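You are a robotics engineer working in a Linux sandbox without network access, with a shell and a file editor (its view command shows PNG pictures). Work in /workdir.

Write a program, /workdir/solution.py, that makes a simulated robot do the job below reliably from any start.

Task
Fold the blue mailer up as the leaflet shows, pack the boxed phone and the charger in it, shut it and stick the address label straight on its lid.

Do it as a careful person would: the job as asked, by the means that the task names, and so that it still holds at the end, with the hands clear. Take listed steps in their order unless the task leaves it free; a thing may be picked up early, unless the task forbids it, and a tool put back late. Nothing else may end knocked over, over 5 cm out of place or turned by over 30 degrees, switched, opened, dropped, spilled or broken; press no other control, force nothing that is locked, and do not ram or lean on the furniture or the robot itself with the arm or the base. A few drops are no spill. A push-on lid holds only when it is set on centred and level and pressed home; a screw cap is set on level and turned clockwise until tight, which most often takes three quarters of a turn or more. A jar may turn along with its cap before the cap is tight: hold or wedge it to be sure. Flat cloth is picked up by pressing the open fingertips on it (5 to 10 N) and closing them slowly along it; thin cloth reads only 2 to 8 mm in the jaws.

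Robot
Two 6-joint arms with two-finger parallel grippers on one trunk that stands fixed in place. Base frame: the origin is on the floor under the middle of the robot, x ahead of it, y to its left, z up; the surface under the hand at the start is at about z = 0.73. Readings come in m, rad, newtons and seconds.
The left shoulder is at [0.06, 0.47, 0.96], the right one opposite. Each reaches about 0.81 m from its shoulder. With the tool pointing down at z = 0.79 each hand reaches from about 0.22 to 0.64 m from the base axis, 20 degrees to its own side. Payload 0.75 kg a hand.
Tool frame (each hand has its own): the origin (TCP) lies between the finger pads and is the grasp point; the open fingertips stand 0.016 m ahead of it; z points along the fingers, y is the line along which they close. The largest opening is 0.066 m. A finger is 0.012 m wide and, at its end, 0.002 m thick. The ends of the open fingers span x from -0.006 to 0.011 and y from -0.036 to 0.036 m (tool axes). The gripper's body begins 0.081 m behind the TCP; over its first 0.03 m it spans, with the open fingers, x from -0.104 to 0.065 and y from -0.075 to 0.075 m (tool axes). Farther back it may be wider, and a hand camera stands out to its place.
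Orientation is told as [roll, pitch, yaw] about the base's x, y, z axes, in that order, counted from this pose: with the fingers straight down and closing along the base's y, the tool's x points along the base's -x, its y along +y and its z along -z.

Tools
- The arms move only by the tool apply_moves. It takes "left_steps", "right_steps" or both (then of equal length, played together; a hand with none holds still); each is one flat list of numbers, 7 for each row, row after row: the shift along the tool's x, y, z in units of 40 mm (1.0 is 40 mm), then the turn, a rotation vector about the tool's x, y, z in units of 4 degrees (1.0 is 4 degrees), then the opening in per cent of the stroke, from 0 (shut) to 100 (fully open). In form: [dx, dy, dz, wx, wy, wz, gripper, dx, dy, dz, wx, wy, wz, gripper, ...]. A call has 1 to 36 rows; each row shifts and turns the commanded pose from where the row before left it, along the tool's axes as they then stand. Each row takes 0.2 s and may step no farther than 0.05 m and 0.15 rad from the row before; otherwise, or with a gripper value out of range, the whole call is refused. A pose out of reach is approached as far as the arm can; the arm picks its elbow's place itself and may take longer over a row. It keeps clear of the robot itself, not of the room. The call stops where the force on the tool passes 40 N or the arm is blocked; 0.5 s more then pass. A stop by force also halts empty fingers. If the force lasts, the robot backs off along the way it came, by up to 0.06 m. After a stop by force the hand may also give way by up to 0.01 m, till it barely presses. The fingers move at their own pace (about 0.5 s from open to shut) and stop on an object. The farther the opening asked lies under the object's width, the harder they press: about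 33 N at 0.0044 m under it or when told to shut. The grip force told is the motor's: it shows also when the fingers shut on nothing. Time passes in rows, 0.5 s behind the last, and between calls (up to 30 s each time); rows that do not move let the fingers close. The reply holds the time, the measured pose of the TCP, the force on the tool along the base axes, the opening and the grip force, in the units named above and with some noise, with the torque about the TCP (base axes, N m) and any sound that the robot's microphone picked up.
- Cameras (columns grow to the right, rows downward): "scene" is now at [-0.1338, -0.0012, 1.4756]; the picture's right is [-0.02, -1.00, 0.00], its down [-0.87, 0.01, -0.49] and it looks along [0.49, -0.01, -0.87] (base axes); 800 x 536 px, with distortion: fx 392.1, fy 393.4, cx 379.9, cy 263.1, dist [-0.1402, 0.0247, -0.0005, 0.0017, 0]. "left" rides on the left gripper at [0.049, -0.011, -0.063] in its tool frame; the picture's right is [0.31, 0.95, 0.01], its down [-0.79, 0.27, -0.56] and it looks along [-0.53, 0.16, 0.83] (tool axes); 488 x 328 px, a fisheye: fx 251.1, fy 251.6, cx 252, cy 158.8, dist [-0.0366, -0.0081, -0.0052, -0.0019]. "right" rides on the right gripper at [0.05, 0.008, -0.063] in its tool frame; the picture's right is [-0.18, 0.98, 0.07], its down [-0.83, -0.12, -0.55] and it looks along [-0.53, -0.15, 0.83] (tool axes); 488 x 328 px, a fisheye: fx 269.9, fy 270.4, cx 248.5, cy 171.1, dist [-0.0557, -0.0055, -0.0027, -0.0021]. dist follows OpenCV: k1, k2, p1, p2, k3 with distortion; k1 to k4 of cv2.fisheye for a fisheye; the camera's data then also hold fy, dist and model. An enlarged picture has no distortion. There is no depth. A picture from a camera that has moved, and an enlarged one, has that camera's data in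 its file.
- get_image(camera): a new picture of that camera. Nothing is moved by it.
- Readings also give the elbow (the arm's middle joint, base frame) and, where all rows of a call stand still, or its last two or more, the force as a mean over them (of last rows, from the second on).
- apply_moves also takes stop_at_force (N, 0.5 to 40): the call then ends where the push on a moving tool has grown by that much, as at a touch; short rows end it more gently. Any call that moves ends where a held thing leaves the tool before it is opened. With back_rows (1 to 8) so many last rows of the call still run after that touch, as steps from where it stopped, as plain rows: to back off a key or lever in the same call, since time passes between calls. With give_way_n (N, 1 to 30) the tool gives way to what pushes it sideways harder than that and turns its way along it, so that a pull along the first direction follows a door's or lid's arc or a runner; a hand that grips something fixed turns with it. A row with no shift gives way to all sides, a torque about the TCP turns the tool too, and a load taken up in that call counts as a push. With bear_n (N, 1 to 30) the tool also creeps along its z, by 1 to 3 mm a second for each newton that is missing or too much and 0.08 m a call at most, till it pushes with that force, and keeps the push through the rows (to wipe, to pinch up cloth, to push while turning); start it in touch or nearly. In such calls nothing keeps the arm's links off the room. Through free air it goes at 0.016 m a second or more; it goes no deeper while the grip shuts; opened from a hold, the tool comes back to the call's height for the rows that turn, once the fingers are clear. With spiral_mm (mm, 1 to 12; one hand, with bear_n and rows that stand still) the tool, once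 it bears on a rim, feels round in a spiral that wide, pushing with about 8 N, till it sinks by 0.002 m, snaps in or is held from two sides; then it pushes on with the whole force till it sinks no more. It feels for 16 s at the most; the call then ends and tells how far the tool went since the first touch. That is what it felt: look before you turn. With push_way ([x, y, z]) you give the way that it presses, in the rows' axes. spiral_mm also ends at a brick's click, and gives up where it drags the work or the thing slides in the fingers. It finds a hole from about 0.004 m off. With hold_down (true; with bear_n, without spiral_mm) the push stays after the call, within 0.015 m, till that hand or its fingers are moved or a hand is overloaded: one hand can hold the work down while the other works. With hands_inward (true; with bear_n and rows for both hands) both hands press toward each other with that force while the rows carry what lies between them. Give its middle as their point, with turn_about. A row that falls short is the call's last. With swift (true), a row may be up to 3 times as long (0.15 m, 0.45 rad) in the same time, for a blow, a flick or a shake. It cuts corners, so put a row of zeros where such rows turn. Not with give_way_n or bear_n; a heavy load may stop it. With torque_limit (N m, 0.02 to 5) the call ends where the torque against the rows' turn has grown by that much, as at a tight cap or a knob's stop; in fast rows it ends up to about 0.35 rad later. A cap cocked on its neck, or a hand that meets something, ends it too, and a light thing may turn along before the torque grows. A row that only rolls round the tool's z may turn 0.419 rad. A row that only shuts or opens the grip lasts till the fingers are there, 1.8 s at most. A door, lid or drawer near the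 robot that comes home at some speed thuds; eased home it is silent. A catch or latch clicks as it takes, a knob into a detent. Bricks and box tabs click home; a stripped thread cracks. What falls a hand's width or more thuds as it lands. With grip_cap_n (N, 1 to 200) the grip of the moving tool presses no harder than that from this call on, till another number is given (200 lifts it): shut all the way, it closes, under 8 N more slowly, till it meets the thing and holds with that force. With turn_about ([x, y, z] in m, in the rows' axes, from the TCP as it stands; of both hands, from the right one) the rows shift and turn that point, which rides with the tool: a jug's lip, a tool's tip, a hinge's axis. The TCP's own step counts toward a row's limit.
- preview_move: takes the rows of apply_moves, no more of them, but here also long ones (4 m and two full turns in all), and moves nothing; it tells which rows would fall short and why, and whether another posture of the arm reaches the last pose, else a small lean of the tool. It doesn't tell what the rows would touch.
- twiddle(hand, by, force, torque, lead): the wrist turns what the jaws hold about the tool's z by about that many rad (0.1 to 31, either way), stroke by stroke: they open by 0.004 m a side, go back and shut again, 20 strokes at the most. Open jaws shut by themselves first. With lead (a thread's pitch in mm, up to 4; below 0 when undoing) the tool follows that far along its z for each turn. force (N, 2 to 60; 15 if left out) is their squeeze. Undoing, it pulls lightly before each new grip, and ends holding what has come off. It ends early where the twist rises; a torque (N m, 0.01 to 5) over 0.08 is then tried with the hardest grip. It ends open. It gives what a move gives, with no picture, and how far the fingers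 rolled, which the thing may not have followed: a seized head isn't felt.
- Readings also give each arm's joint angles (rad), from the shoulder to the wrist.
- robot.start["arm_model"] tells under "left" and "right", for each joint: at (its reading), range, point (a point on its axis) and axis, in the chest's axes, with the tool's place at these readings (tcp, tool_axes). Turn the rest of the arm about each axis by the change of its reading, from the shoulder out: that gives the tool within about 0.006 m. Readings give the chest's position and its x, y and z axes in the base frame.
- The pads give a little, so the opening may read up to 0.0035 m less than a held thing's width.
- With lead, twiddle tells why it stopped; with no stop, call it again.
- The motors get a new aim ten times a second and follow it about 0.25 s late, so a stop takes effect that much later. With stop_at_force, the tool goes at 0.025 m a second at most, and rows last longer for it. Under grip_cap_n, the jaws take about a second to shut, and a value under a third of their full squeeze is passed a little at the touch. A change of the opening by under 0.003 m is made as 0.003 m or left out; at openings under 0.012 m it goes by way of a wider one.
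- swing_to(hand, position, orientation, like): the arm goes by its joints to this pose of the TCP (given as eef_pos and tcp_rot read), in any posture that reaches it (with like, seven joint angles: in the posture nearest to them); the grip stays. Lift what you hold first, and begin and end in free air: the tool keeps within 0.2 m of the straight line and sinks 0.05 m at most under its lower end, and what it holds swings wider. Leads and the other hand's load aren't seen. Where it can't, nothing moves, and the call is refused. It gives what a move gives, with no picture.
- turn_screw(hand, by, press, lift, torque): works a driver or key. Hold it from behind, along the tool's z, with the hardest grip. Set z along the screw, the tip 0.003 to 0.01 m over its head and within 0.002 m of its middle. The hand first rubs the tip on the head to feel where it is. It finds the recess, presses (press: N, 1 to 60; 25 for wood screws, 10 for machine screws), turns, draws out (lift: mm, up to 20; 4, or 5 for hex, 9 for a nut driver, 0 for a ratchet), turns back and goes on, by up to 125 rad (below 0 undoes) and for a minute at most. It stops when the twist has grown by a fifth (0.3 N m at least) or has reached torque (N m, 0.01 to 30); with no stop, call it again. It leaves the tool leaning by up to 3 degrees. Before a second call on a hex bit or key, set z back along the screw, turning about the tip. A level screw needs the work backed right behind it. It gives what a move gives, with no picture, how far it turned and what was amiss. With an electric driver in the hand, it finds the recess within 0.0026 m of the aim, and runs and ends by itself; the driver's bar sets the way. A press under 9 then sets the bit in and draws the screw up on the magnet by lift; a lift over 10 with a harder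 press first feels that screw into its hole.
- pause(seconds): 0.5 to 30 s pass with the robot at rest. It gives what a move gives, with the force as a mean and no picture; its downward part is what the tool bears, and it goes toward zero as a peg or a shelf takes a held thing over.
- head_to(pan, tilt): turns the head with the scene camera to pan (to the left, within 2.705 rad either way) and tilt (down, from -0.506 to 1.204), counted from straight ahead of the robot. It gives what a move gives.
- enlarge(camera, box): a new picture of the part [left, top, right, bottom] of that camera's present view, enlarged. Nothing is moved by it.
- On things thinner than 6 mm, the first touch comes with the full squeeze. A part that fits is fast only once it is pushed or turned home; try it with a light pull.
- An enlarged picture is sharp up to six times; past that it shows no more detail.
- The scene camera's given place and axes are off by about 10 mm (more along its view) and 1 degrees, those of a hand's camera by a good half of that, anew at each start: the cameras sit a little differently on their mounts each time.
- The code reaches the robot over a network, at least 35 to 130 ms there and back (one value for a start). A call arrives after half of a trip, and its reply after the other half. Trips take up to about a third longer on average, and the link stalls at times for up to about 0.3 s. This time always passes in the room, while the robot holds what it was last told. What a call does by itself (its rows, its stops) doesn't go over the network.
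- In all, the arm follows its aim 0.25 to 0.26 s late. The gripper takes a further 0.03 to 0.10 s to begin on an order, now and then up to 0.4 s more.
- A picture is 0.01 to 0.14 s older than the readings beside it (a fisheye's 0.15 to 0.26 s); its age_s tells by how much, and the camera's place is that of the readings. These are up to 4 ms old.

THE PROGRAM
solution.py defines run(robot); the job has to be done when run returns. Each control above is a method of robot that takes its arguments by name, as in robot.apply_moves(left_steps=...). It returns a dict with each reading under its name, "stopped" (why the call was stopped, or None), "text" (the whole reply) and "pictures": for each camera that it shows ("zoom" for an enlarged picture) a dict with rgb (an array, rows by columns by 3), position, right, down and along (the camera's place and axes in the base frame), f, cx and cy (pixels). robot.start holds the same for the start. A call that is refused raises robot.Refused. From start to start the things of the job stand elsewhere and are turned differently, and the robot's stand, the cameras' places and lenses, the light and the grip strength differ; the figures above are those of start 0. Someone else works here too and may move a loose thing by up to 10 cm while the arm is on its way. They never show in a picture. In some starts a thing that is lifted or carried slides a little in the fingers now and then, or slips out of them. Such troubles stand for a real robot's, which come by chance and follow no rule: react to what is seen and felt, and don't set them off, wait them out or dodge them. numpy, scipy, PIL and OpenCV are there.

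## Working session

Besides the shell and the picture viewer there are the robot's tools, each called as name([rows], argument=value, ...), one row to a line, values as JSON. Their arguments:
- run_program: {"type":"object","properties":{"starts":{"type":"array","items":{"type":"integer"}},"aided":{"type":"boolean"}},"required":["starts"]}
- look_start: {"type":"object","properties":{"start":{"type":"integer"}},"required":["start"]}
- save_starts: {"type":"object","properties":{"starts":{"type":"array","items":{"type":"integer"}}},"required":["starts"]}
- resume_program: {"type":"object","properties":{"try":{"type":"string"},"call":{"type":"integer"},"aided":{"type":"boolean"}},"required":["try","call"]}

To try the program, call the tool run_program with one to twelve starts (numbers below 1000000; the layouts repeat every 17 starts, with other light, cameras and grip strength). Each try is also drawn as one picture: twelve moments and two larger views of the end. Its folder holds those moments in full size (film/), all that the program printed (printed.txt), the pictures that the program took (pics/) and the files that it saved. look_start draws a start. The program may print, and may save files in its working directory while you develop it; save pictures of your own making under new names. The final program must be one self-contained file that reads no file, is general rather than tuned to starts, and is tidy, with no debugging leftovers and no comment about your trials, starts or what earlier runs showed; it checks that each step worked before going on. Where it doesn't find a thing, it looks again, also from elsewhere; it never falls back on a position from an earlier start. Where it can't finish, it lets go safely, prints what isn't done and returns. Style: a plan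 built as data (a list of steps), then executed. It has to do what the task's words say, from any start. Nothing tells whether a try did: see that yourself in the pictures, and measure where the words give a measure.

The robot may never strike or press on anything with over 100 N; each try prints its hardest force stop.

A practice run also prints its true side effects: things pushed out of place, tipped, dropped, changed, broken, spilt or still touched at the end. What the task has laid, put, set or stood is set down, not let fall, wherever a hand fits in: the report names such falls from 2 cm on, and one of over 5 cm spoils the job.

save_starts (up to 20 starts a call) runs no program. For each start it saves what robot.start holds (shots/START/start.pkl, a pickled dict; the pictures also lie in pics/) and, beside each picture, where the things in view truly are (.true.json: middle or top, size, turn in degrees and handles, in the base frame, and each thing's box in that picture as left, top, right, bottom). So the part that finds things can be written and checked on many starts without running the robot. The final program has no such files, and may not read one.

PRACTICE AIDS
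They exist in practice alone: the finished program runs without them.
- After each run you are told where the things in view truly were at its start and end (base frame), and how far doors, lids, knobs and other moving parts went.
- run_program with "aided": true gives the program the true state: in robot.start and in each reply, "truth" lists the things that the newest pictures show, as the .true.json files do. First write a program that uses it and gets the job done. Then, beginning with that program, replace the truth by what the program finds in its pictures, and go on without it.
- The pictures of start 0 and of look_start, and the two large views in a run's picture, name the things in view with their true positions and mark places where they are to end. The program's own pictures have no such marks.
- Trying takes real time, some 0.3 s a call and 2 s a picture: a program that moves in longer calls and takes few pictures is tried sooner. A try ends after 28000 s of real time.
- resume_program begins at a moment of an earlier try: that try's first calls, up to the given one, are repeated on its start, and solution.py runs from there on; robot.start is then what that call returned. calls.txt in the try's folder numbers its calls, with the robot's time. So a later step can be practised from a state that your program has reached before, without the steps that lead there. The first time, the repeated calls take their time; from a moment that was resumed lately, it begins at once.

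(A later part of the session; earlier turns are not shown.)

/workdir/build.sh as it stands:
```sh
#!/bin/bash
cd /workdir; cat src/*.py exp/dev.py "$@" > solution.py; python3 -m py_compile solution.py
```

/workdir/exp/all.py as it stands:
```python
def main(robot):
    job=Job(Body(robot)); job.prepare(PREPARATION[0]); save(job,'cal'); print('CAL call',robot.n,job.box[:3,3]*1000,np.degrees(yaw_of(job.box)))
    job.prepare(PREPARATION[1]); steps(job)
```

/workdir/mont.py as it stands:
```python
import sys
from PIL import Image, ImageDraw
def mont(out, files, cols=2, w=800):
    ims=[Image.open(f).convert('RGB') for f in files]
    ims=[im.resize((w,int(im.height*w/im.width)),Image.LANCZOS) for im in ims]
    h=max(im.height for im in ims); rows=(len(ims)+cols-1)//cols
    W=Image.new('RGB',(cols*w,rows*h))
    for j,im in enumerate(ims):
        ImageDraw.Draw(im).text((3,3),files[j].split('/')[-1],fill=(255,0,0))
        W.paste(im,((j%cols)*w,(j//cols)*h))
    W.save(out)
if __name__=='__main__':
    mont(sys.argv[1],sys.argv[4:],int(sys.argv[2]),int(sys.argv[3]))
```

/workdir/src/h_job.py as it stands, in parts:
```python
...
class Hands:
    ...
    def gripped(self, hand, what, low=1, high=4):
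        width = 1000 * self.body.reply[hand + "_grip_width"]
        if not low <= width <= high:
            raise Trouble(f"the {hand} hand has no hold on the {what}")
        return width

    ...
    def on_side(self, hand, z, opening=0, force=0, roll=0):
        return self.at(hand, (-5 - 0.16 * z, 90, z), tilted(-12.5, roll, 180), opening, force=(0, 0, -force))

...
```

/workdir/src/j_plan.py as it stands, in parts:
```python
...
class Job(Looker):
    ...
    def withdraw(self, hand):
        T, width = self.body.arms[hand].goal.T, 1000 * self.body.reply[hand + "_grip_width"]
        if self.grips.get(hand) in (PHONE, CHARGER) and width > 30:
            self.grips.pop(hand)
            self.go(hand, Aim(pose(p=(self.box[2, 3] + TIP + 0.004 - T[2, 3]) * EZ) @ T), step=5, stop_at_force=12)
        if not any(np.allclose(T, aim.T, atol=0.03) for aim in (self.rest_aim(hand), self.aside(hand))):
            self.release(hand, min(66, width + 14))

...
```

```bash
cd /workdir && head -c 1500 runs/087_start109/printed.txt; ls runs/087_start109/pics; python3 mont.py /tmp/m.png 2 700 runs/087_start109/pics/*.png; cat src/a_base.py src/b_arms.py
```

```text
t: 742.4
left_eef_pos: [0.383, 0.1618, 0.7448]
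left_tcp_rot: [0.094, 0.408, -3.103]
left_force: [-3.4, 1.4, 17.3]
left_moment: [0.14, 0.04, 0.01]
left_grip_width: 0.0019
left_grip_force: 20.9
left_joint angles: [0.876, 0.583, 0.0, 1.974, -0.819, 0.36, -1.504]
left_elbow: [0.1971, 0.3048, 1.1779]
right_eef_pos: [0.3463, -0.0118, 0.7629]
right_tcp_rot: [0.031, -0.267, -0.152]
right_force: [-1.3, 1.1, 7.4]
right_moment: [0.0, 0.07, -0.11]
right_grip_width: 0.0254
right_grip_force: 2.6
right_joint angles: [1.101, 0.838, 0.0, 1.3, -0.309, 0.913, 1.428]
right_elbow: [0.179, -0.236, 1.1162]
right joints allow a turn about the tool's z of: [1.571, -4.363]
chest position: [-0.0003, -0.0, 0.9599]
chest axes: [[1.0, 0.0, 0.0004], [0.0, 1.0, 0.0], [-0.0004, 0.0, 1.0]]
head pan, tilt: [0.002, 0.949]
{'name': 'blue mailer', 'centre': [0.369, 0.065, 0.729], 'size': [0.186, 0.103, 0.003], 'yaw': -99.0, 'tilt': 0, 'foot_top_z': [0.727, 0.73]}
{'name': 'boxed phone', 'centre': [0.386, 0.406, 0.736], 'size': [0.132, 0.056, 0.017], 'yaw': -134.0, 'tilt': 0, 'foot_top_z': [0.727, 0.744]}
{'name': 'blue mailer inside', 'top': [0.373, 0.065, 0.73], 'size': [0.142, 0.076], 'yaw': -99.0}
{'name': 'charger', 'centre': [0.547, 0.279, 0.736], 'size': [0.056, 0.04, 0.017], 'yaw': 66.0, 'tilt': 0, 'foot_top_z': [0.727, 0.744]}
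{'name': 'address label', 'centre': [0.442, -0.308, 0.803], 'size': [0.056, 0.076, 0.0], 'yaw': -83.0, 'tilt': 0, 'foot_top_z': [0.802, 0.803]}
{'name': 'blue mailer right inner wal305_zoom.json
305_zoom.png
306_left.json
306_left.png
307_right.json
307_right.png
308_zoom.json
308_zoom.png
"""Fold the blue mailer, pack the boxed phone and the charger in it, shut it and stick the label on its lid.

Poses are 4 x 4 matrices in metres. Places on the mailer are written in millimetres and degrees in its own frame:
the origin is under the middle of its floor, X points to the lid, Y to the left and Z up.
"""
import copy
import re
from collections import namedtuple
from contextlib import suppress
from itertools import product

import cv2
import numpy as np
from scipy import ndimage
from scipy.optimize import least_squares
from scipy.spatial.transform import Rotation

HANDS = ("left", "right")
SIDE = {"left": 1.0, "right": -1.0}
OTHER = {"left": "right", "right": "left"}
DOWN = np.diag([-1.0, 1.0, -1.0])
EX, EY, EZ = np.eye(3)
TIP = 0.016
STROKE = 0.066


class Trouble(Exception):
    """A step can't go on as planned."""


# Geometry

def mm(*values):
    return np.array(values, float) / 1000


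def unit(v):
    v = np.asarray(v, float)
    return v / np.linalg.norm(v)


def wrap(angle):
    return (angle + np.pi) % (2 * np.pi) - np.pi


def rotv(v):
    return cv2.Rodrigues(np.asarray(v, float))[0]


def turn(axis, degrees):
    return rotv(unit(axis) * np.radians(degrees))


def logv(R):
    return Rotation.from_matrix(R).as_rotvec()


def pose(R=np.eye(3), p=(0, 0, 0)):
    T = np.eye(4)
    T[:3, :3], T[:3, 3] = R, p
    return T


def inv(T):
    return pose(T[:3, :3].T, -T[:3, :3].T @ T[:3, 3])


def apply(T, points):
    return np.asarray(points, float) @ T[:3, :3].T + T[:3, 3]


def twist(x):
    return pose(rotv(x[3:6]), x[:3])


def blend(A, B, s):
    return pose(A[:3, :3] @ rotv(s * logv(A[:3, :3].T @ B[:3, :3])), A[:3, 3] + s * (B[:3, 3] - A[:3, 3]))


def about(axis, angle):
    """The rotation about a unit axis, for one angle (rad) or an array of them."""
    K, angle = np.cross(np.eye(3), axis), np.asarray(angle)[..., None, None]
    return np.eye(3) + np.sin(angle) * K + (1 - np.cos(angle)) * (K @ K)


def rot_y(angle):
    return about(EY, angle)


def rot_z(angle):
    return about(EZ, angle)


def flat_pose(x, y, z, yaw):
    return pose(rot_z(yaw), (x, y, z))


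def yaw_of(T):
    return np.arctan2(T[1, 0], T[0, 0])


def lean(azimuth, tilt, spin):
    """Tool axes of a hand that leans by tilt toward azimuth; spin is where its camera's side points when upright."""
    a = np.radians(azimuth)
    return turn((-np.sin(a), np.cos(a), 0), tilt) @ turn(EZ, spin + 180) @ DOWN


def tilted(back, out, spin):
    return lean(np.degrees(np.arctan2(out, back)), np.hypot(back, out), spin)


def attitude(T):
    """The hand's lean, as a level rotation vector, and its spin."""
    axis = np.cross(-EZ, T[:3, 2])
    tilt = axis / (np.linalg.norm(axis) + 1e-12) * np.arccos(np.clip(-T[2, 2], -1, 1))
    return np.array([*tilt[:2], yaw_of(rotv(-tilt) @ T[:3, :3] @ DOWN)])


def span(start, end, step):
    """Evenly spaced values from start to end, no farther apart than step."""
    return np.linspace(start, end, 2 + int(abs(end - start) / step))


# The arms

UPPER = np.array([0.0596, 0.0, 0.3])
FORE, HAND_LENGTH = 0.3, 0.1997
LIMITS = np.array([[-3.05, 3.05], [-1.81, 1.22], [0.3, 3.1], [-3.05, 3.05], [0.2, 2.19], [-3.05, 3.05]])


def shoulder(hand):
    return np.array([0.06, 0.47 * SIDE[hand], 0.96])


def forward(hand, q):
    """Pose of the TCP, and each joint's point and axis."""
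    s = SIDE[hand]
    R1 = rot_z(-s * q[0])
    R2 = R1 @ rot_y(q[1])
    R3 = R2 @ rot_y(q[2])
    R4 = R3 @ rot_z(-s * q[3])
    R5 = R4 @ rot_y(q[4])
    R6 = R5 @ rot_z(-s * q[5])
    base = shoulder(hand)
    elbow = base + R2 @ UPPER
    wrist = elbow + R3[:, 2] * FORE
    points = np.array([base, base, elbow, wrist, wrist, wrist])
    axes = np.array([-s * EZ, R1[:, 1], R1[:, 1], -s * R3[:, 2], R4[:, 1], -s * R5[:, 2]])
    return pose(R6, wrist + R6[:, 2] * HAND_LENGTH), points, axes


def inverse(hand, T):
    """Joint angles for one or many TCP poses; a pose out of reach gives a straight elbow."""
    s = SIDE[hand]
    x, y, z = np.moveaxis(T[..., :3, 3] - T[..., :3, 2] * HAND_LENGTH - shoulder(hand), -1, 0)
    a, bend = np.linalg.norm(UPPER), np.arctan2(UPPER[0], UPPER[2])
    d = np.clip(np.sqrt(x * x + y * y + z * z), 0.02, a + FORE - 1e-6)
    azimuth = np.arctan2(y, x)
    q1 = np.arctan2(np.hypot(x, y), z) - np.arccos((a * a + d * d - FORE ** 2) / (2 * a * d)) - bend
    q2 = np.pi - np.arccos((a * a + FORE ** 2 - d * d) / (2 * a * FORE)) + bend
    M = rot_y(-q1 - q2) @ rot_z(-azimuth) @ T[..., :3, :3]
    return np.stack([-s * azimuth, q1, q2, -s * np.arctan2(M[..., 1, 2], M[..., 0, 2]),
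                     np.arccos(np.clip(M[..., 2, 2], -1, 1)), -s * np.arctan2(M[..., 2, 1], -M[..., 2, 0])], -1)


def joint_room(hand, poses):
    """About how far (mm) these poses keep from the arm's full stretch, a straight wrist and the joints' ends."""
    q = inverse(hand, np.array(poses))
    return [140 * (1.17 - q[:, 1].max()), 70 * (q[:, 2].min() - 0.5), 140 * (q[:, 4].min() - 0.26),
            140 * (3.0 - np.abs(q[:, 3::2]).max())]


def read_pose(reply, hand):
    return pose(Rotation.from_euler("xyz", reply[hand + "_tcp_rot"]).as_matrix() @ DOWN, reply[hand + "_eef_pos"])


def read_joints(reply, hand):
    return np.delete(reply[hand + "_joint angles"], 2)


def cuboid(xs, ys, zs):
    return mm(*product(xs, ys, zs))


def hand_parts(hand, opening):
    """The corners of the fingers, rail, cameras and motor, in the tool's frame."""
    y = 500 * opening
    finger = np.stack([cuboid((-28, 28), (y, y + 22), (-44,)), cuboid((-4, 8), (y, y + 2), (16,))], 1).reshape(8, 3)
    root = cuboid((-28, 28), (y, y + 22), (-81, -44))
    return np.array([finger, finger * [1, -1, 1], root, root * [1, -1, 1], cuboid((-24, 24), (-75, 75), (-105, -81)),
                     cuboid((38, 70), (-30 * SIDE[hand], 0), (-86, -58)), cuboid((-104, -35), (-22, 22), (-125, -85)),
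                     cuboid((-33, 33), (-35, 35), (-220, -81))])


def arm_parts(hand, T, opening):
    """Convex solids that enclose an arm and its hand."""
    joints = forward(hand, inverse(hand, T))[1]
    chain = [joints[0], joints[2], joints[3], apply(T, mm(0, 0, -150))]
    ball = np.vstack([cuboid(*[(-36, 36)] * 3), 0.06 * np.eye(3), -0.06 * np.eye(3)])
    return [*apply(T, hand_parts(hand, opening)), *(np.vstack([a + ball, b + ball]) for a, b in zip(chain, chain[1:]))]


def wireframe(parts, count=9):
    """Points along the edges of solids that are given by their eight corners."""
    a, b = np.array([(i, i | bit) for i in range(8) for bit in (1, 2, 4) if not i & bit]).T
    return np.linspace(parts[..., a, :], parts[..., b, :], count).reshape(-1, 3)


def gravity_load(hand, q):
    T, points, axes = forward(hand, q)
    load = np.zeros(6)
    for mass, centre, n in ((0.8, 0.4 * points[1] + 0.6 * points[2], 2), (0.9, 0.4 * points[2] + 0.6 * points[3], 3),
                            (0.8, points[3] + 0.08 * T[:3, 2], 6)):
        arm = centre - points[:n]
        load[:n] += 9.81 * mass * (arm[:, 0] * axes[:n, 1] - arm[:, 1] * axes[:n, 0])
    return load


class Aim:
    """A true pose of the TCP, and the force (base axes) that the hand is to exert at a point of the tool."""

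    def __init__(self, T, force=(0, 0, 0), at=(0, 0, TIP), opening=None):
        self.T, self.force, self.at, self.opening = T, np.array(force, float), np.array(at, float), opening

    def toward(self, other, s, change):
        mixed = attitude(self.T) + s * change
        R = rotv([*mixed[:2], 0]) @ rot_z(mixed[2]) @ DOWN
        point = (1 - s) * apply(self.T, other.at) + s * apply(other.T, other.at)
        opening = self.opening if other.opening is None else (1 - s) * self.opening + s * other.opening
        return Aim(pose(R, point - R @ other.at), (1 - s) * self.force + s * other.force, other.at, opening)


def turn_between(hand, A, B):
    """The change of attitude that leads from pose A to pose B within the range of the wrist."""
    change = attitude(B) - attitude(A)
    roll = SIDE[hand] * (inverse(hand, B)[5] - inverse(hand, A)[5])
    change[2] = roll + wrap(change[2] - roll)
    return change


class Arm:
    """What is known of one arm: its command, the errors of its encoders and camera, and its lag."""

    LAG = np.array([[0.7, -3, 0, -1.2], [-1, -9.3, 3.2, -1.4], [-2.2, -5.5, 2.3, -1],
                    [-0.8, -3.5, 6, -1.2], [-1, -5.5, -2, -2], [1, -4, 0, 0]]) / 1000
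    LAG_SPREAD = np.array([[1, 1.5, 0.01, 0.01], [3, 4, 0.6, 0.5], [3, 3, 0.8, 0.6],
                           [1.5, 2, 3, 1], [1.5, 2, 3, 1], [1.5, 2, 0.01, 0.01]]) / 1000

    STIFFNESS = np.array([160.0, 190.0, 400.0, 64.0, 128.0, 20.0])

    def __init__(self, hand):
        self.hand = hand
        self.strain = np.zeros(6)
        self.offsets = np.zeros(6)
        self.mount = np.zeros(6)
        self.way = np.zeros(6)
        self.lag = self.LAG.copy()
        self.lags_seen = []
        self.opening = STROKE
        self.command = self.goal = self.q = None
        self.adrift = True

    def lag_terms(self, q, way):
        load = gravity_load(self.hand, q)
        return np.column_stack([np.ones(6), way, load, way * np.abs(load - 0.8 * self.strain * self.STIFFNESS)])

    def learn_lag(self, reply):
        q = inverse(self.hand, read_pose(reply, self.hand))
        asked = inverse(self.hand, self.command)
        if q[4] < 0.3:
            return
        self.lags_seen.append((self.lag_terms(self.q, self.way), q - asked))
        terms, seen = (np.array(x) for x in zip(*self.lags_seen))
        for j in range(6):
            weight = (np.abs(terms[:, j, 1]) > 0.99) / 0.003
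            A = np.vstack([terms[:, j] * weight[:, None], np.diag(1 / self.LAG_SPREAD[j])])
            b = np.concatenate([seen[:, j] * weight, self.LAG[j] / self.LAG_SPREAD[j]])
            self.lag[j] = np.linalg.lstsq(A, b, rcond=None)[0]

    def reaches(self, T):
        q = inverse(self.hand, T) - self.offsets
        return ((LIMITS[:, 0] < q) & (q < LIMITS[:, 1])).all()

    def command_for(self, goal):
        """Advance to this aim and give the pose that has to be commanded for it."""
        q = inverse(self.hand, goal.T)
        _, points, axes = forward(self.hand, q)
        strain = (np.cross(apply(goal.T, goal.at) - points, goal.force) * axes).sum(1) / self.STIFFNESS
        self.way = np.clip(self.way + (q + strain - self.q - self.strain) / 0.002, -1, 1)
        self.q, self.goal, self.strain = q, goal, strain
        return forward(self.hand, q + strain - self.offsets - (self.lag_terms(q, self.way) * self.lag).sum(1))[0]


class Body:
    """Moves the hands along true poses and takes pictures with true camera poses."""

    def __init__(self, robot):
        self.robot = robot
        self.reply = robot.start
        self.arms = {hand: Arm(hand) for hand in HANDS}
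        self.head_error = np.zeros(6)
        self.gains = {camera: np.ones(3) for camera in ("scene", *HANDS)}
        self.clicks = 0

    def call(self, name, **arguments):
        try:
            self.reply = getattr(self.robot, name)(**arguments)
        except self.robot.Refused as refusal:
            for hand in HANDS:
                self.resync(hand)
            raise Trouble(str(refusal)) from refusal
        self.clicks += "click" in (self.reply.get("heard") or "")
        return self.reply

    def joints(self, hand):
        coarse = read_joints(self.reply, hand)
        fine = inverse(hand, read_pose(self.reply, hand))
        return fine if np.abs(fine - coarse).max() < 0.01 else coarse

    def where(self, hand):
        return forward(hand, self.joints(hand) + self.arms[hand].offsets)[0]

    def resync(self, hand):
        """Take up a hand's state after a stop; its command is known only roughly until its next swing."""
        arm = self.arms[hand]
        arm.q, arm.way, arm.strain = self.joints(hand) + arm.offsets, np.zeros(6), np.zeros(6)
        arm.command, arm.adrift = arm.command_for(Aim(self.where(hand))), True

    def swing(self, hand, T):
        arm = self.arms[hand]
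        arm.q = self.joints(hand) + arm.offsets
        arm.command, arm.adrift = arm.command_for(Aim(T)), False
        self.call("swing_to", hand=hand, position=arm.command[:3, 3].tolist(), like=np.insert(arm.q, 2, 0).tolist(),
                  orientation=Rotation.from_matrix(arm.command[:3, :3] @ DOWN).as_euler("xyz").tolist())

    def waypoints(self, paths, step, rest):
        """The aims of all moving hands for each row."""
        starts = [Aim(a.goal.T, a.goal.force, opening=a.opening) for a in map(self.arms.get, paths)]
        for i in range(max(map(len, paths.values())) + rest):
            ends = [path[min(i, len(path) - 1)] for path in paths.values()]
            turns = [turn_between(hand, A.T, B.T) for hand, A, B in zip(paths, starts, ends)]
            n = 1 + int(max(max(np.linalg.norm(apply(B.T, B.at) - apply(A.T, B.at)) / step,
                                np.linalg.norm(change) / min(0.135, 0.03 + 8 * step),
                                np.linalg.norm(B.force - A.force) / 6) for A, B, change in zip(starts, ends, turns)))
            paces = np.array([0.5] + [1] * (n - 1) + [0.5, 0.2] if n > 1 and step > 0.01 else [1] * n)
            for s in np.cumsum(paces) / paces.sum():
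                aims = [A.toward(B, s, change) for A, B, change in zip(starts, ends, turns)]
                yield aims
            starts = aims

    def move(self, paths, step=0.03, grip=None, rest=0, carrying=False, **options):
        """Follow the aims of one or both hands."""
        arms = [self.arms[hand] for hand in paths]
        for hand, opening in (grip or {}).items():
            self.arms[hand].opening = opening
        todo = list(self.waypoints(paths, step, rest))
        for aims in todo:
            for hand, aim in zip(paths, aims):
                if not self.arms[hand].reaches(aim.T):
                    raise Trouble(f"the {hand} hand can't reach {np.round(aim.T[:3, 3], 3)}")
        while todo:
            rows, counts = {arm.hand + "_steps": [] for arm in arms}, []
            for count, aims in enumerate(todo, 1):
                old = [arm.command for arm in arms]
                new = [arm.command_for(aim) for arm, aim in zip(arms, aims)]
                parts = 1 + int(max(max(np.linalg.norm(B[:3, 3] - A[:3, 3]) / 0.049,
                                        np.linalg.norm(logv(A[:3, :3].T @ B[:3, :3])) / 0.149)
                                    for A, B in zip(old, new)))
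                for arm, aim, A, B in zip(arms, aims, old, new):
                    arm.opening = np.clip(aim.opening, 0, STROKE)
                    for part in range(1, parts + 1):
                        D = inv(arm.command) @ blend(A, B, part / parts)
                        arm.command = blend(A, B, part / parts)
                        rows[arm.hand + "_steps"] += [*D[:3, 3] / 0.04, *np.degrees(logv(D[:3, :3])) / 4,
                                                      100 * arm.opening / STROKE]
                counts += [count] * parts
                if len(counts) > 33:
                    break
            reply = self.call("apply_moves", **rows, **options)
            stopped = reply["stopped"] or "a hand fell short of its aim" * ("out of reach" in reply["text"])
            if stopped:
                for hand in HANDS:
                    self.resync(hand)
                if carrying or "held thing left" not in stopped:
                    raise Trouble(stopped.split(";")[0])
                row = re.search(r"row (\d+)", stopped)
                counts = counts[:int(row[1])] if row else counts
            todo = todo[counts[-1]:]

    def look(self, camera, box=None):
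        if box is None:
            view = View(self.robot.get_image(camera=camera)["pictures"][camera])
        else:
            view = View(self.robot.enlarge(camera=camera, box=[int(v) for v in box])["pictures"]["zoom"])
        view.rgb *= self.gains[camera]
        view.camera, view.told = camera, view.T
        if camera in HANDS:
            view.q, view.told = self.joints(camera), inv(read_pose(self.reply, camera)) @ view.T
        view.T = self.camera_pose(view)
        view.hidden = cover(view, [part for hand in HANDS if camera == "scene"
                                   for part in arm_parts(hand, self.where(hand), self.reply[hand + "_grip_width"])])
        return view

    def camera_pose(self, view):
        if view.camera == "scene":
            return view.told @ twist(self.head_error)
        arm = self.arms[view.camera]
        return forward(view.camera, view.q + arm.offsets)[0] @ view.told @ twist(arm.mount)
```

View /tmp/m.png

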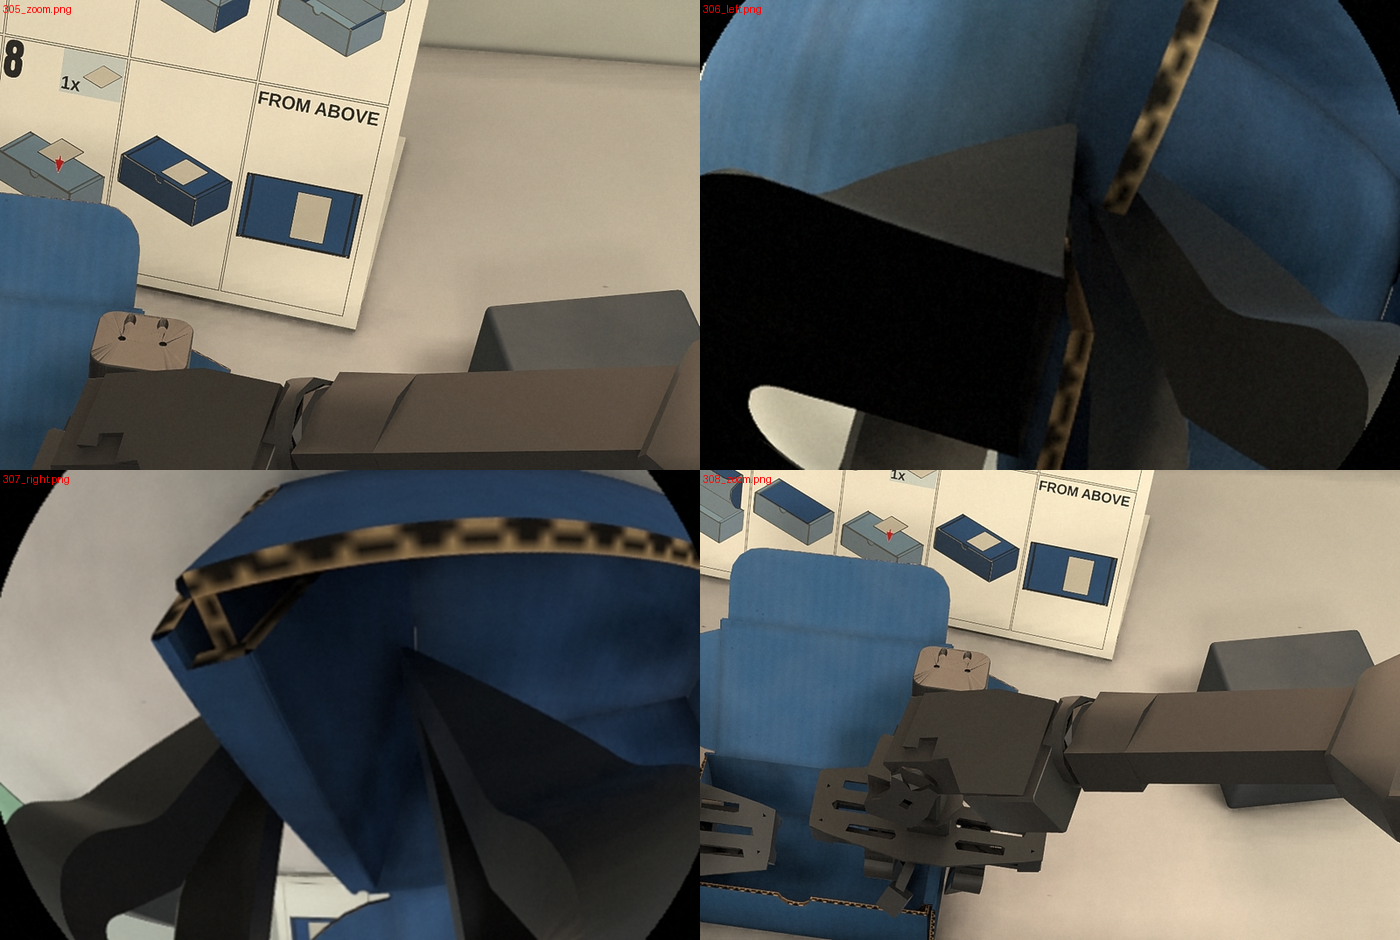

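```bash
cd /workdir && cat > solution.py <<'EOF'
import numpy as np
def run(robot):
    s=robot.start
    print(s['text'][300:900])
    r=robot.get_image(camera='right')
    for t in r.get('truth',[]):
        if 'right' in t['name'] and 'now' in t: print(t['name'],t['now'])
    for i in range(3):
        r=robot.pause(seconds=1); print(r['right_grip_width'],r['right_grip_force'],r['right_force'],r.get('heard'))
    r=robot.get_image(camera='right')
    for t in r.get('truth',[]):
        if 'right' in t['name'] and 'now' in t: print(t['name'],t['now'])
EOF
grep -h "roll_side" runs/085_start*/out.txt | head -60
```

```text
#269 roll_side R[-18 -183 35] e[2 -2 -1] F[-2 -4 4] g0.0 | ro41
#271 roll_side R[-10 -79 27] e[-2 2 6] F[0 5 5] g18.7 | F86 rbe90 ro89 rt93 ri70
#272 roll_side R[-8 -86 16] e[-1 4 5] F[-2 -1 8] g25.1 | rt95 ri66
#273 roll_side R[-4 -90 16] e[3 0 4] F[-1 -2 -1] g8.3 | rt69 ri111 box(370 69 729 y-7 t0)
#274 roll_side R[-4 -90 14] e[3 0 -2] F[5 9 15] g8.4 | rt83 ri97
#275 roll_side R[-4 -91 13] e[3 -1 -3] F[6 11 14] g8.4 | F88 rt87 ri93
#278 roll_side R[-7 -89 83] e[3 -1 3] F[0 -1 -2] g1.5 | rt91 ri88
#305 roll_side L[-19 179 38] e[1 0 0] F[-3 2 2] g0.0 | lo41
#307 roll_side L[-11 77 25] e[-3 -5 4] F[-1 -5 4] g20.9 | lo89 lt95 li66 rt93 ri88
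#308 roll_side L[-8 82 15] e[-1 -8 4] F[-3 -2 8] g25.4 |
#309 roll_side L[-3 88 16] e[3 -2 4] F[-1 1 0] g8.3 | lt69 li111 box(366 -22 729 y-1 t0)
#310 roll_side L[-6 88 14] e[2 -2 -2] F[7 -9 12] g8.4 | lt83 li98
#311 roll_side L[-6 89 12] e[2 -1 -4] F[7 -10 12] g8.4 | B89 lt86 li95
#314 roll_side L[-8 89 81] e[2 0 1] F[1 0 -2] g2.6 | F89 li93
#292 roll_side R[-19 -183 34] e[1 -1 -2] F[-2 -4 2] g0.0 | ro41
#294 roll_side R[-11 -77 26] e[-3 5 5] F[0 11 2] g19.2 | rfe89 rbe89 ro89 rt90 ri73
#295 roll_side R[-9 -85 18] e[-2 5 7] F[-1 1 7] g25.2 | rt88 ri77
#296 roll_side R[-8 -88 17] e[-1 2 5] F[-3 -2 2] g8.2 | rt70 ri110
#297 roll_side R[-7 -89 15] e[0 1 -1] F[2 7 17] g8.4 | rt82 ri99
#298 roll_side R[-7 -89 14] e[0 1 -2] F[5 12 12] g8.4 | F88 rt85 ri95
#301 roll_side R[-8 -89 81] e[2 0 1] F[-1 0 -4] g1.4 | rt93 ri86
#327 roll_side L[-19 182 39] e[1 1 1] F[-3 2 2] g0.0 | lo42
#329 roll_side L[-10 78 26] e[-2 -4 6] F[-1 -5 3] g19.4 | lfe89 lbe89 lo89 lt91 li73 ri87
#330 roll_side L[-7 83 17] e[0 -7 6] F[-2 -2 7] g25.0 | li71
#331 roll_side L[-4 88 17] e[3 -2 5] F[0 0 -3] g8.2 | lt69 li111 box(361 -14 732 y1 t0)
#332 roll_side L[-6 89 15] e[1 -1 -1] F[7 -11 12] g8.4 | lt84 li97
#333 roll_side L[-7 89 13] e[0 -1 -3] F[5 -10 12] g8.2 | lt87 li93
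#336 roll_side L[-8 90 81] e[2 2 1] F[0 0 -3] g1.9 | F89 lt94 li85
#279 roll_side R[-21 -182 34] e[-1 0 -1] F[-1 -3 3] g0.0 | ro41
#281 roll_side R[-10 -77 26] e[-1 4 5] F[-1 6 3] g18.7 | rfe89 rbe89 ro89 rt90 ri74
#282 roll_side R[-9 -84 17] e[-2 6 6] F[0 3 6] g24.5 |
#283 roll_side R[-8 -89 17] e[-1 1 5] F[-2 -3 0] g8.2 | rt69 ri111
#284 roll_side R[-8 -89 15] e[0 1 -1] F[4 8 17] g8.2 | rt81 ri100
#285 roll_side R[-8 -88 13] e[0 2 -3] F[4 9 15] g8.2 | F87 rt83 ri97
#288 roll_side R[-10 -88 81] e[0 0 1] F[-1 -1 -3] g2.7 | rt89 ri91 box(360 63 735 y-8 t0)
#314 roll_side L[-20 183 35] e[0 2 -1] F[-2 1 3] g0.0 | lo40
#316 roll_side L[-10 77 26] e[-2 -4 5] F[-1 -5 6] g18.5 | lbe89 lo89 lt90 li74
#317 roll_side L[-8 84 16] e[-1 -6 5] F[-2 -3 9] g25.3 | lt92 li71
#318 roll_side L[-6 88 15] e[0 -2 3] F[0 0 -2] g8.2 | lt70 li111 ri91
#319 roll_side L[-7 89 13] e[1 -1 -3] F[6 -11 14] g8.2 | lt81 li100
#320 roll_side L[-7 89 12] e[0 -1 -4] F[6 -10 13] g8.2 | B89 lt83 li97
#323 roll_side L[-9 90 79] e[1 2 -1] F[0 2 -3] g2.6 | rt90 box(358 -19 734 y0 t0)
#257 roll_side R[-19 -181 35] e[1 0 -2] F[-1 -3 2] g0.0 | ro42
#259 roll_side R[-11 -78 24] e[-3 4 4] F[-1 5 5] g19.3 | rfe91 rbe92 ro90 rt86 ri78
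#260 roll_side R[-9 -85 15] e[-2 5 4] F[-2 1 7] g24.8 | rfe89 rbe89 rt89 ri75
#261 roll_side R[-7 -89 13] e[0 1 1] F[-1 -1 -1] g8.3 | rt69 ri111 box(368 30 727 y-9 t0)
#262 roll_side R[-7 -89 12] e[1 1 -4] F[3 6 15] g8.3 | rt81 ri99
#263 roll_side R[-7 -89 10] e[1 1 -6] F[5 10 13] g8.3 | F87 rt84 ri97
#266 roll_side R[-9 -87 79] e[1 2 -1] F[-1 -1 -3] g2.3 | rt94 ri85
#292 roll_side L[-18 181 36] e[2 1 -2] F[-2 2 2] g0.0 | lo41
#294 roll_side L[-9 77 25] e[-1 -5 5] F[-3 -3 5] g19.8 | lfe89 lo89 lt92 li71 rt94 ri87
#295 roll_side L[-6 83 17] e[1 -7 6] F[-3 -2 7] g24.6 | li69
#296 roll_side L[-4 88 17] e[3 -2 5] F[-1 3 -2] g8.3 | lt70 li110 box(366 -25 727 y0 t0)
#297 roll_side L[-4 88 15] e[4 -2 -1] F[3 -6 17] g8.5 | F89 lt84 li96
#298 roll_side L[-3 88 14] e[4 -2 -2] F[5 -7 15] g8.5 | lt89 li91
#301 roll_side L[-7 89 79] e[3 1 -1] F[-1 1 -3] g2.3 | li89
#289 roll_side R[-19 -183 34] e[1 -2 -2] F[-2 -2 3] g0.0 | ro40
#291 roll_side R[-12 -78 25] e[-3 3 4] F[-1 4 2] g16.8 | F86 rfe90 rbe89 ro89 rt80 ri88
#292 roll_side R[-8 -87 16] e[-1 3 5] F[-1 0 6] g24.5 |
#293 roll_side R[-7 -89 15] e[0 1 3] F[1 3 -4] g8.1 | rt69 ri111
```

resume_program(try="086_start109", call=260, aided=true)

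```text
start 109: the program ran to its end; ended at 749 s after 5 calls; force stops 0; side effects: post box is still touched; post box left back ear is still touched; post box right side is still touched; post box right inner is still touched; picture: runs/088_start109/film.png
truly, at the start (base frame, m): blue mailer middle [0.326, -0.028, 0.729], turned -94.0 degrees; boxed phone middle [0.386, 0.406, 0.736], turned -134.0 degrees; blue mailer inside top [0.33, -0.028, 0.73], turned -94.0 degrees; charger middle [0.543, 0.123, 0.736], turned 65.0 degrees; address label middle [0.442, -0.308, 0.803], turned -83.0 degrees; blue mailer left inner wall middle [0.338, 0.16, 0.729], turned to -0.0 degrees (shut 90.0, open 0.0); blue mailer left wall top middle [0.336, 0.128, 0.729], turned to -0.0 degrees (shut 90.0, open 0.0); blue mailer left back ear middle [0.413, 0.08, 0.729], turned to 0.0 degrees (shut 90.0, open 0.0); blue mailer left outer wall middle [0.334, 0.095, 0.729], turned to -0.0 degrees (shut 90.0, open 0.0); blue mailer right outer wall middle [0.319, -0.15, 0.729], turned to -0.0 degrees (shut 90.0, open 0.0); blue mailer right back ear middle [0.399, -0.145, 0.729], turned to 0.0 degrees (shut 90.0, open 0.0); blue mailer right wall top middle [0.317, -0.183, 0.729], turned to -0.0 degrees (shut 90.0, open 0.0); blue mailer right front ear middle [0.24, -0.135, 0.729], turned to -0.0 degrees (shut 90.0, open 0.0); blue mailer left lid wing middle [0.493, 0.066, 0.729], turned to 0.0 degrees (shut 90.0, open 0.0); blue mailer back wall middle [0.407, -0.033, 0.729], turned to -0.0 degrees (shut 90.0, open 0.0); blue mailer right inner wall middle [0.315, -0.215, 0.729], turned to -0.0 degrees (shut 90.0, open 0.0)
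truly, at the end (base frame, m): blue mailer middle [0.369, 0.065, 0.729], turned -99.0 degrees; boxed phone middle [0.386, 0.406, 0.736], turned -134.0 degrees; blue mailer inside top [0.373, 0.064, 0.73], turned -99.0 degrees; charger middle [0.547, 0.279, 0.736], turned 66.0 degrees; blue mailer right inner wall middle [0.357, -0.013, 0.761], turned to 78.2 degrees (shut 90.0, open 0.0); blue mailer right outer wall middle [0.355, -0.028, 0.759], turned to 89.3 degrees (shut 90.0, open 0.0); blue mailer right front ear middle [0.325, -0.019, 0.759], turned to 89.4 degrees (shut 90.0, open 0.0); blue mailer right wall top middle [0.356, -0.024, 0.788], turned to 86.4 degrees (shut 90.0, open 0.0); blue mailer left back ear middle [0.413, 0.149, 0.758], turned to 89.9 degrees (shut 90.0, open 0.0); blue mailer left front ear middle [0.352, 0.158, 0.759], turned to 90.6 degrees (shut 90.0, open 0.0); blue mailer left outer wall middle [0.388, 0.187, 0.729], turned to 0.8 degrees (shut 90.0, open 0.0); blue mailer left wall top middle [0.393, 0.219, 0.73], turned to 0.1 degrees (shut 90.0, open 0.0); blue mailer front wall middle [0.316, 0.073, 0.758], turned to 85.1 degrees (shut 90.0, open 0.0); blue mailer left inner wall middle [0.398, 0.251, 0.73], turned to -0.0 degrees (shut 90.0, open 0.0); blue mailer back wall middle [0.422, 0.057, 0.759], turned to 87.0 degrees (shut 90.0, open 0.0); blue mailer right lid wing middle [0.435, -0.05, 0.83], turned to 7.7 degrees (shut 90.0, open 0.0)
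truly, parts that move: blue mailer left inner wall turns from 90 (shut) to 0 (open) degrees: -0 at the start, -0 to -0 on the way, -0 at the end; blue mailer left wall top turns from 90 (shut) to 0 (open) degrees: -0 at the start, -0 to 0.1 on the way, 0.1 at the end; blue mailer left back ear turns from 90 (shut) to 0 (open) degrees: 0 at the start, 0 to 90 on the way, 89.9 at the end; blue mailer left outer wall turns from 90 (shut) to 0 (open) degrees: -0 at the start, -0 to 0.8 on the way, 0.8 at the end; blue mailer right outer wall turns from 90 (shut) to 0 (open) degrees: -0 at the start, -0 to 89.3 on the way, 89.3 at the end; blue mailer right back ear turns from 90 (shut) to 0 (open) degrees: 0 at the start, 0 to 0 on the way, 0 at the end; blue mailer right wall top turns from 90 (shut) to 0 (open) degrees: -0 at the start, -0 to 95.9 on the way, 86.4 at the end; blue mailer right front ear turns from 90 (shut) to 0 (open) degrees: -0 at the start, -0 to 89.4 on the way, 89.4 at the end
eft_elbow: [0.197, 0.305, 1.1782]
right_eef_pos: [0.346, -0.0116, 0.7626]
right_tcp_rot: [0.03, -0.267, -0.152]
right_force: [-2.2, -1.4, -0.5]
right_mean force: [-1.13, -0.7, 0.14]
right_moment: [0.63, 0.04, 0.1]
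right_grip_width: 0.0211
right_grip_force: 21.4
right_joint angles: [1.101, 0.838, 0.0, 1.299, -0.309, 0.913, 1.428]
right_elbow: [0.1791, -0.2361, 1.116]
right joints allow a turn about the tool's z of: [1.571, -4.363]
chest position: [-0.0003, -0.0001, 0.9599]
chest axes: [[1.0, 0.0, 0.0003], [0.0, 1.0, 0.0001], [-0.0003, -0.0001, 1.0]]
head pan, tilt: [0.002, 0.949]
blue mailer right inner wall 71.9
blue mailer right outer wall 88.9
blue mailer right front ear 89.3
blue mailer right wall top 91.3
blue mailer right lid wing 7.7
0.0208 21.1 [-0.3, -0.7, 0.1] None
0.0201 21.3 [-0.2, -0.6, 0.5] None
0.0198 21.3 [-1.7, -2.3, -0.9] None
blue mailer right inner wall 78.2
blue mailer right outer wall 89.3
blue mailer right front ear 89.4
blue mailer right wall top 86.5
blue mailer right lid wing 7.7
```

```bash
cd /workdir && cat > solution.py <<'EOF'
import numpy as np
def run(robot):
    def show(r):
        print(r['right_grip_width'],r['right_force'],r.get('heard'),[(t['name'][12:],t['now']) for t in r.get('truth',[]) if 'right' in t['name'] and 'wall' in t['name']])
    for i in range(4):
        r=robot.apply_moves(right_steps=[0,0,0,-0.75,0,0,0]+[0]*14,turn_about=[0,0,0.016]); show(r)
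    for i in range(2):
        r=robot.apply_moves(right_steps=[0,0,0,0.75,0,0,0]*2+[0]*14,turn_about=[0,0,0.016]); show(r)
EOF
```

```text
(no output)
```

resume_program(try="086_start109", call=260, aided=true)

```text
start 109: the program ran to its end; ended at 751 s after 6 calls; force stops 0; side effects: post box is still touched; post box left back ear is still touched; post box right side is still touched; post box right inner is still touched; picture: runs/089_start109/film.png
truly, at the start (base frame, m): blue mailer middle [0.326, -0.028, 0.729], turned -94.0 degrees; boxed phone middle [0.386, 0.406, 0.736], turned -134.0 degrees; blue mailer inside top [0.33, -0.028, 0.73], turned -94.0 degrees; charger middle [0.543, 0.123, 0.736], turned 65.0 degrees; address label middle [0.442, -0.308, 0.803], turned -83.0 degrees; blue mailer left inner wall middle [0.338, 0.16, 0.729], turned to -0.0 degrees (shut 90.0, open 0.0); blue mailer left wall top middle [0.336, 0.128, 0.729], turned to -0.0 degrees (shut 90.0, open 0.0); blue mailer left back ear middle [0.413, 0.08, 0.729], turned to 0.0 degrees (shut 90.0, open 0.0); blue mailer left outer wall middle [0.334, 0.095, 0.729], turned to -0.0 degrees (shut 90.0, open 0.0); blue mailer right outer wall middle [0.319, -0.15, 0.729], turned to -0.0 degrees (shut 90.0, open 0.0); blue mailer right back ear middle [0.399, -0.145, 0.729], turned to 0.0 degrees (shut 90.0, open 0.0); blue mailer right wall top middle [0.317, -0.183, 0.729], turned to -0.0 degrees (shut 90.0, open 0.0); blue mailer right front ear middle [0.24, -0.135, 0.729], turned to -0.0 degrees (shut 90.0, open 0.0); blue mailer left lid wing middle [0.493, 0.066, 0.729], turned to 0.0 degrees (shut 90.0, open 0.0); blue mailer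 back wall middle [0.407, -0.033, 0.729], turned to -0.0 degrees (shut 90.0, open 0.0); blue mailer right inner wall middle [0.315, -0.215, 0.729], turned to -0.0 degrees (shut 90.0, open 0.0)
truly, at the end (base frame, m): blue mailer middle [0.371, 0.066, 0.735], turned -98.0 degrees; boxed phone middle [0.386, 0.406, 0.736], turned -134.0 degrees; blue mailer inside top [0.375, 0.065, 0.737], turned -98.0 degrees; charger middle [0.547, 0.279, 0.736], turned 66.0 degrees; address label middle [0.442, -0.308, 0.803], turned -83.0 degrees; blue mailer right inner wall middle [0.36, -0.017, 0.774], turned to 108.7 degrees (shut 90.0, open 0.0); blue mailer right outer wall middle [0.359, -0.025, 0.771], turned to 89.8 degrees (shut 90.0, open 0.0); blue mailer right front ear middle [0.328, -0.017, 0.771], turned to 89.5 degrees (shut 90.0, open 0.0); blue mailer right wall top middle [0.36, -0.019, 0.802], turned to 69.7 degrees (shut 90.0, open 0.0); blue mailer left back ear middle [0.414, 0.152, 0.758], turned to 90.9 degrees (shut 90.0, open 0.0); blue mailer left front ear middle [0.353, 0.161, 0.759], turned to 90.6 degrees (shut 90.0, open 0.0); blue mailer left outer wall middle [0.388, 0.187, 0.729], turned to 4.0 degrees (shut 90.0, open 0.0); blue mailer left wall top middle [0.393, 0.22, 0.729], turned to 0.1 degrees (shut 90.0, open 0.0); blue mailer left inner wall middle [0.397, 0.251, 0.729], turned to -0.0 degrees (shut 90.0, open 0.0); blue mailer front wall middle [0.318, 0.075, 0.764], turned to 85.0 degrees (shut 90.0, open 0.0); blue mailer back wall middle [0.424, 0.06, 0.765], turned to 87.2 degrees (shut 90.0, open 0.0)
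truly, parts that move: blue mailer left inner wall turns from 90 (shut) to 0 (open) degrees: -0 at the start, -0 to -0 on the way, -0 at the end; blue mailer left wall top turns from 90 (shut) to 0 (open) degrees: -0 at the start, -0 to 0.1 on the way, 0.1 at the end; blue mailer left back ear turns from 90 (shut) to 0 (open) degrees: 0 at the start, 0 to 90.9 on the way, 90.9 at the end; blue mailer left outer wall turns from 90 (shut) to 0 (open) degrees: -0 at the start, -0 to 4 on the way, 4 at the end; blue mailer right outer wall turns from 90 (shut) to 0 (open) degrees: -0 at the start, -0 to 89.9 on the way, 89.8 at the end; blue mailer right back ear turns from 90 (shut) to 0 (open) degrees: 0 at the start, 0 to 0 on the way, 0 at the end; blue mailer right wall top turns from 90 (shut) to 0 (open) degrees: -0 at the start, -0 to 95.9 on the way, 69.7 at the end; blue mailer right front ear turns from 90 (shut) to 0 (open) degrees: -0 at the start, -0 to 89.5 on the way, 89.5 at the end
0.0161 [-0.5, 3.2, 0.4] None [('right inner wall', 91.0), ('right outer wall', 89.0), ('right wall top', 78.3)]
0.0118 [-1.4, 0.4, 2.2] None [('right inner wall', 105.4), ('right outer wall', 89.6), ('right wall top', 70.2)]
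0.0105 [-1.0, 0.7, 3.6] None [('right inner wall', 110.2), ('right outer wall', 89.9), ('right wall top', 68.9)]
0.0127 [-0.2, 2.0, 2.9] None [('right outer wall', 89.8), ('right inner wall', 110.4), ('right wall top', 65.9)]
0.0115 [-4.3, -5.6, -4.1] None [('right outer wall', 89.8), ('right inner wall', 108.7), ('right wall top', 69.4)]
0.0102 [-5.5, -12.3, -0.2] None [('right inner wall', 108.6), ('right outer wall', 89.8), ('right wall top', 69.7)]
```

```bash
cd /workdir && ./ed <<'EOF'
sub('h','''        self.go(hand, self.on_side(hand, 12), step=3, rest=4)
        self.gripped(hand, "rolled wall", 6, 12)
''','''        for roll in (0, 6, 9):  # Where the tab drags on the floor, leaning outward lifts the inner wall.
            self.go(hand, self.on_side(hand, 12, roll=roll), step=3, rest=4)
            if self.body.reply[hand + "_grip_width"] < 0.012:
                break
        self.gripped(hand, "rolled wall", 6, 13)
''')
sub('j','''                for hand in HANDS:
                    self.withdraw(hand)
''','''                for hand in sorted(HANDS, key=lambda hand: self.grips.get(hand) in ("front", "side")):
                    self.withdraw(hand)
''')
sub('j','''        """Let go of everything safely and bring the hands to rest."""''','''        """Let go of everything, of the mailer's walls last, and bring the hands to rest."""''')
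EOF
./build.sh exp/truth.py exp/all.py; cat brief.sh log.sh
```

```text
#!/bin/bash
# brief.sh RUN : troubles, repeats, stops
cd /workdir; for d in runs/$1*; do echo "== $d"; awk '/^STEP/{s=$2} /SEE/{n[s]++; m=substr($4,2)+0; if(m>0.025) print "  ["s"] "$0} !/^#/&&!/^STEP/&&!/heard: click/&&!/^CAL/{print "  ["s"] "$0} /REC.* NO/{print "  ["s"] "$0}' $d/out.txt | cut -c1-${2:-190}; done
#!/bin/bash
# log.sh RUN from to : trace lines between calls
cd /workdir; awk -v a=$2 -v b=$3 '/^#/{n=substr($1,2)+0} n>=a&&n<=b' runs/$1/out.txt | grep -v "^#[0-9]* park |$" | cut -c1-${4:-170}
```

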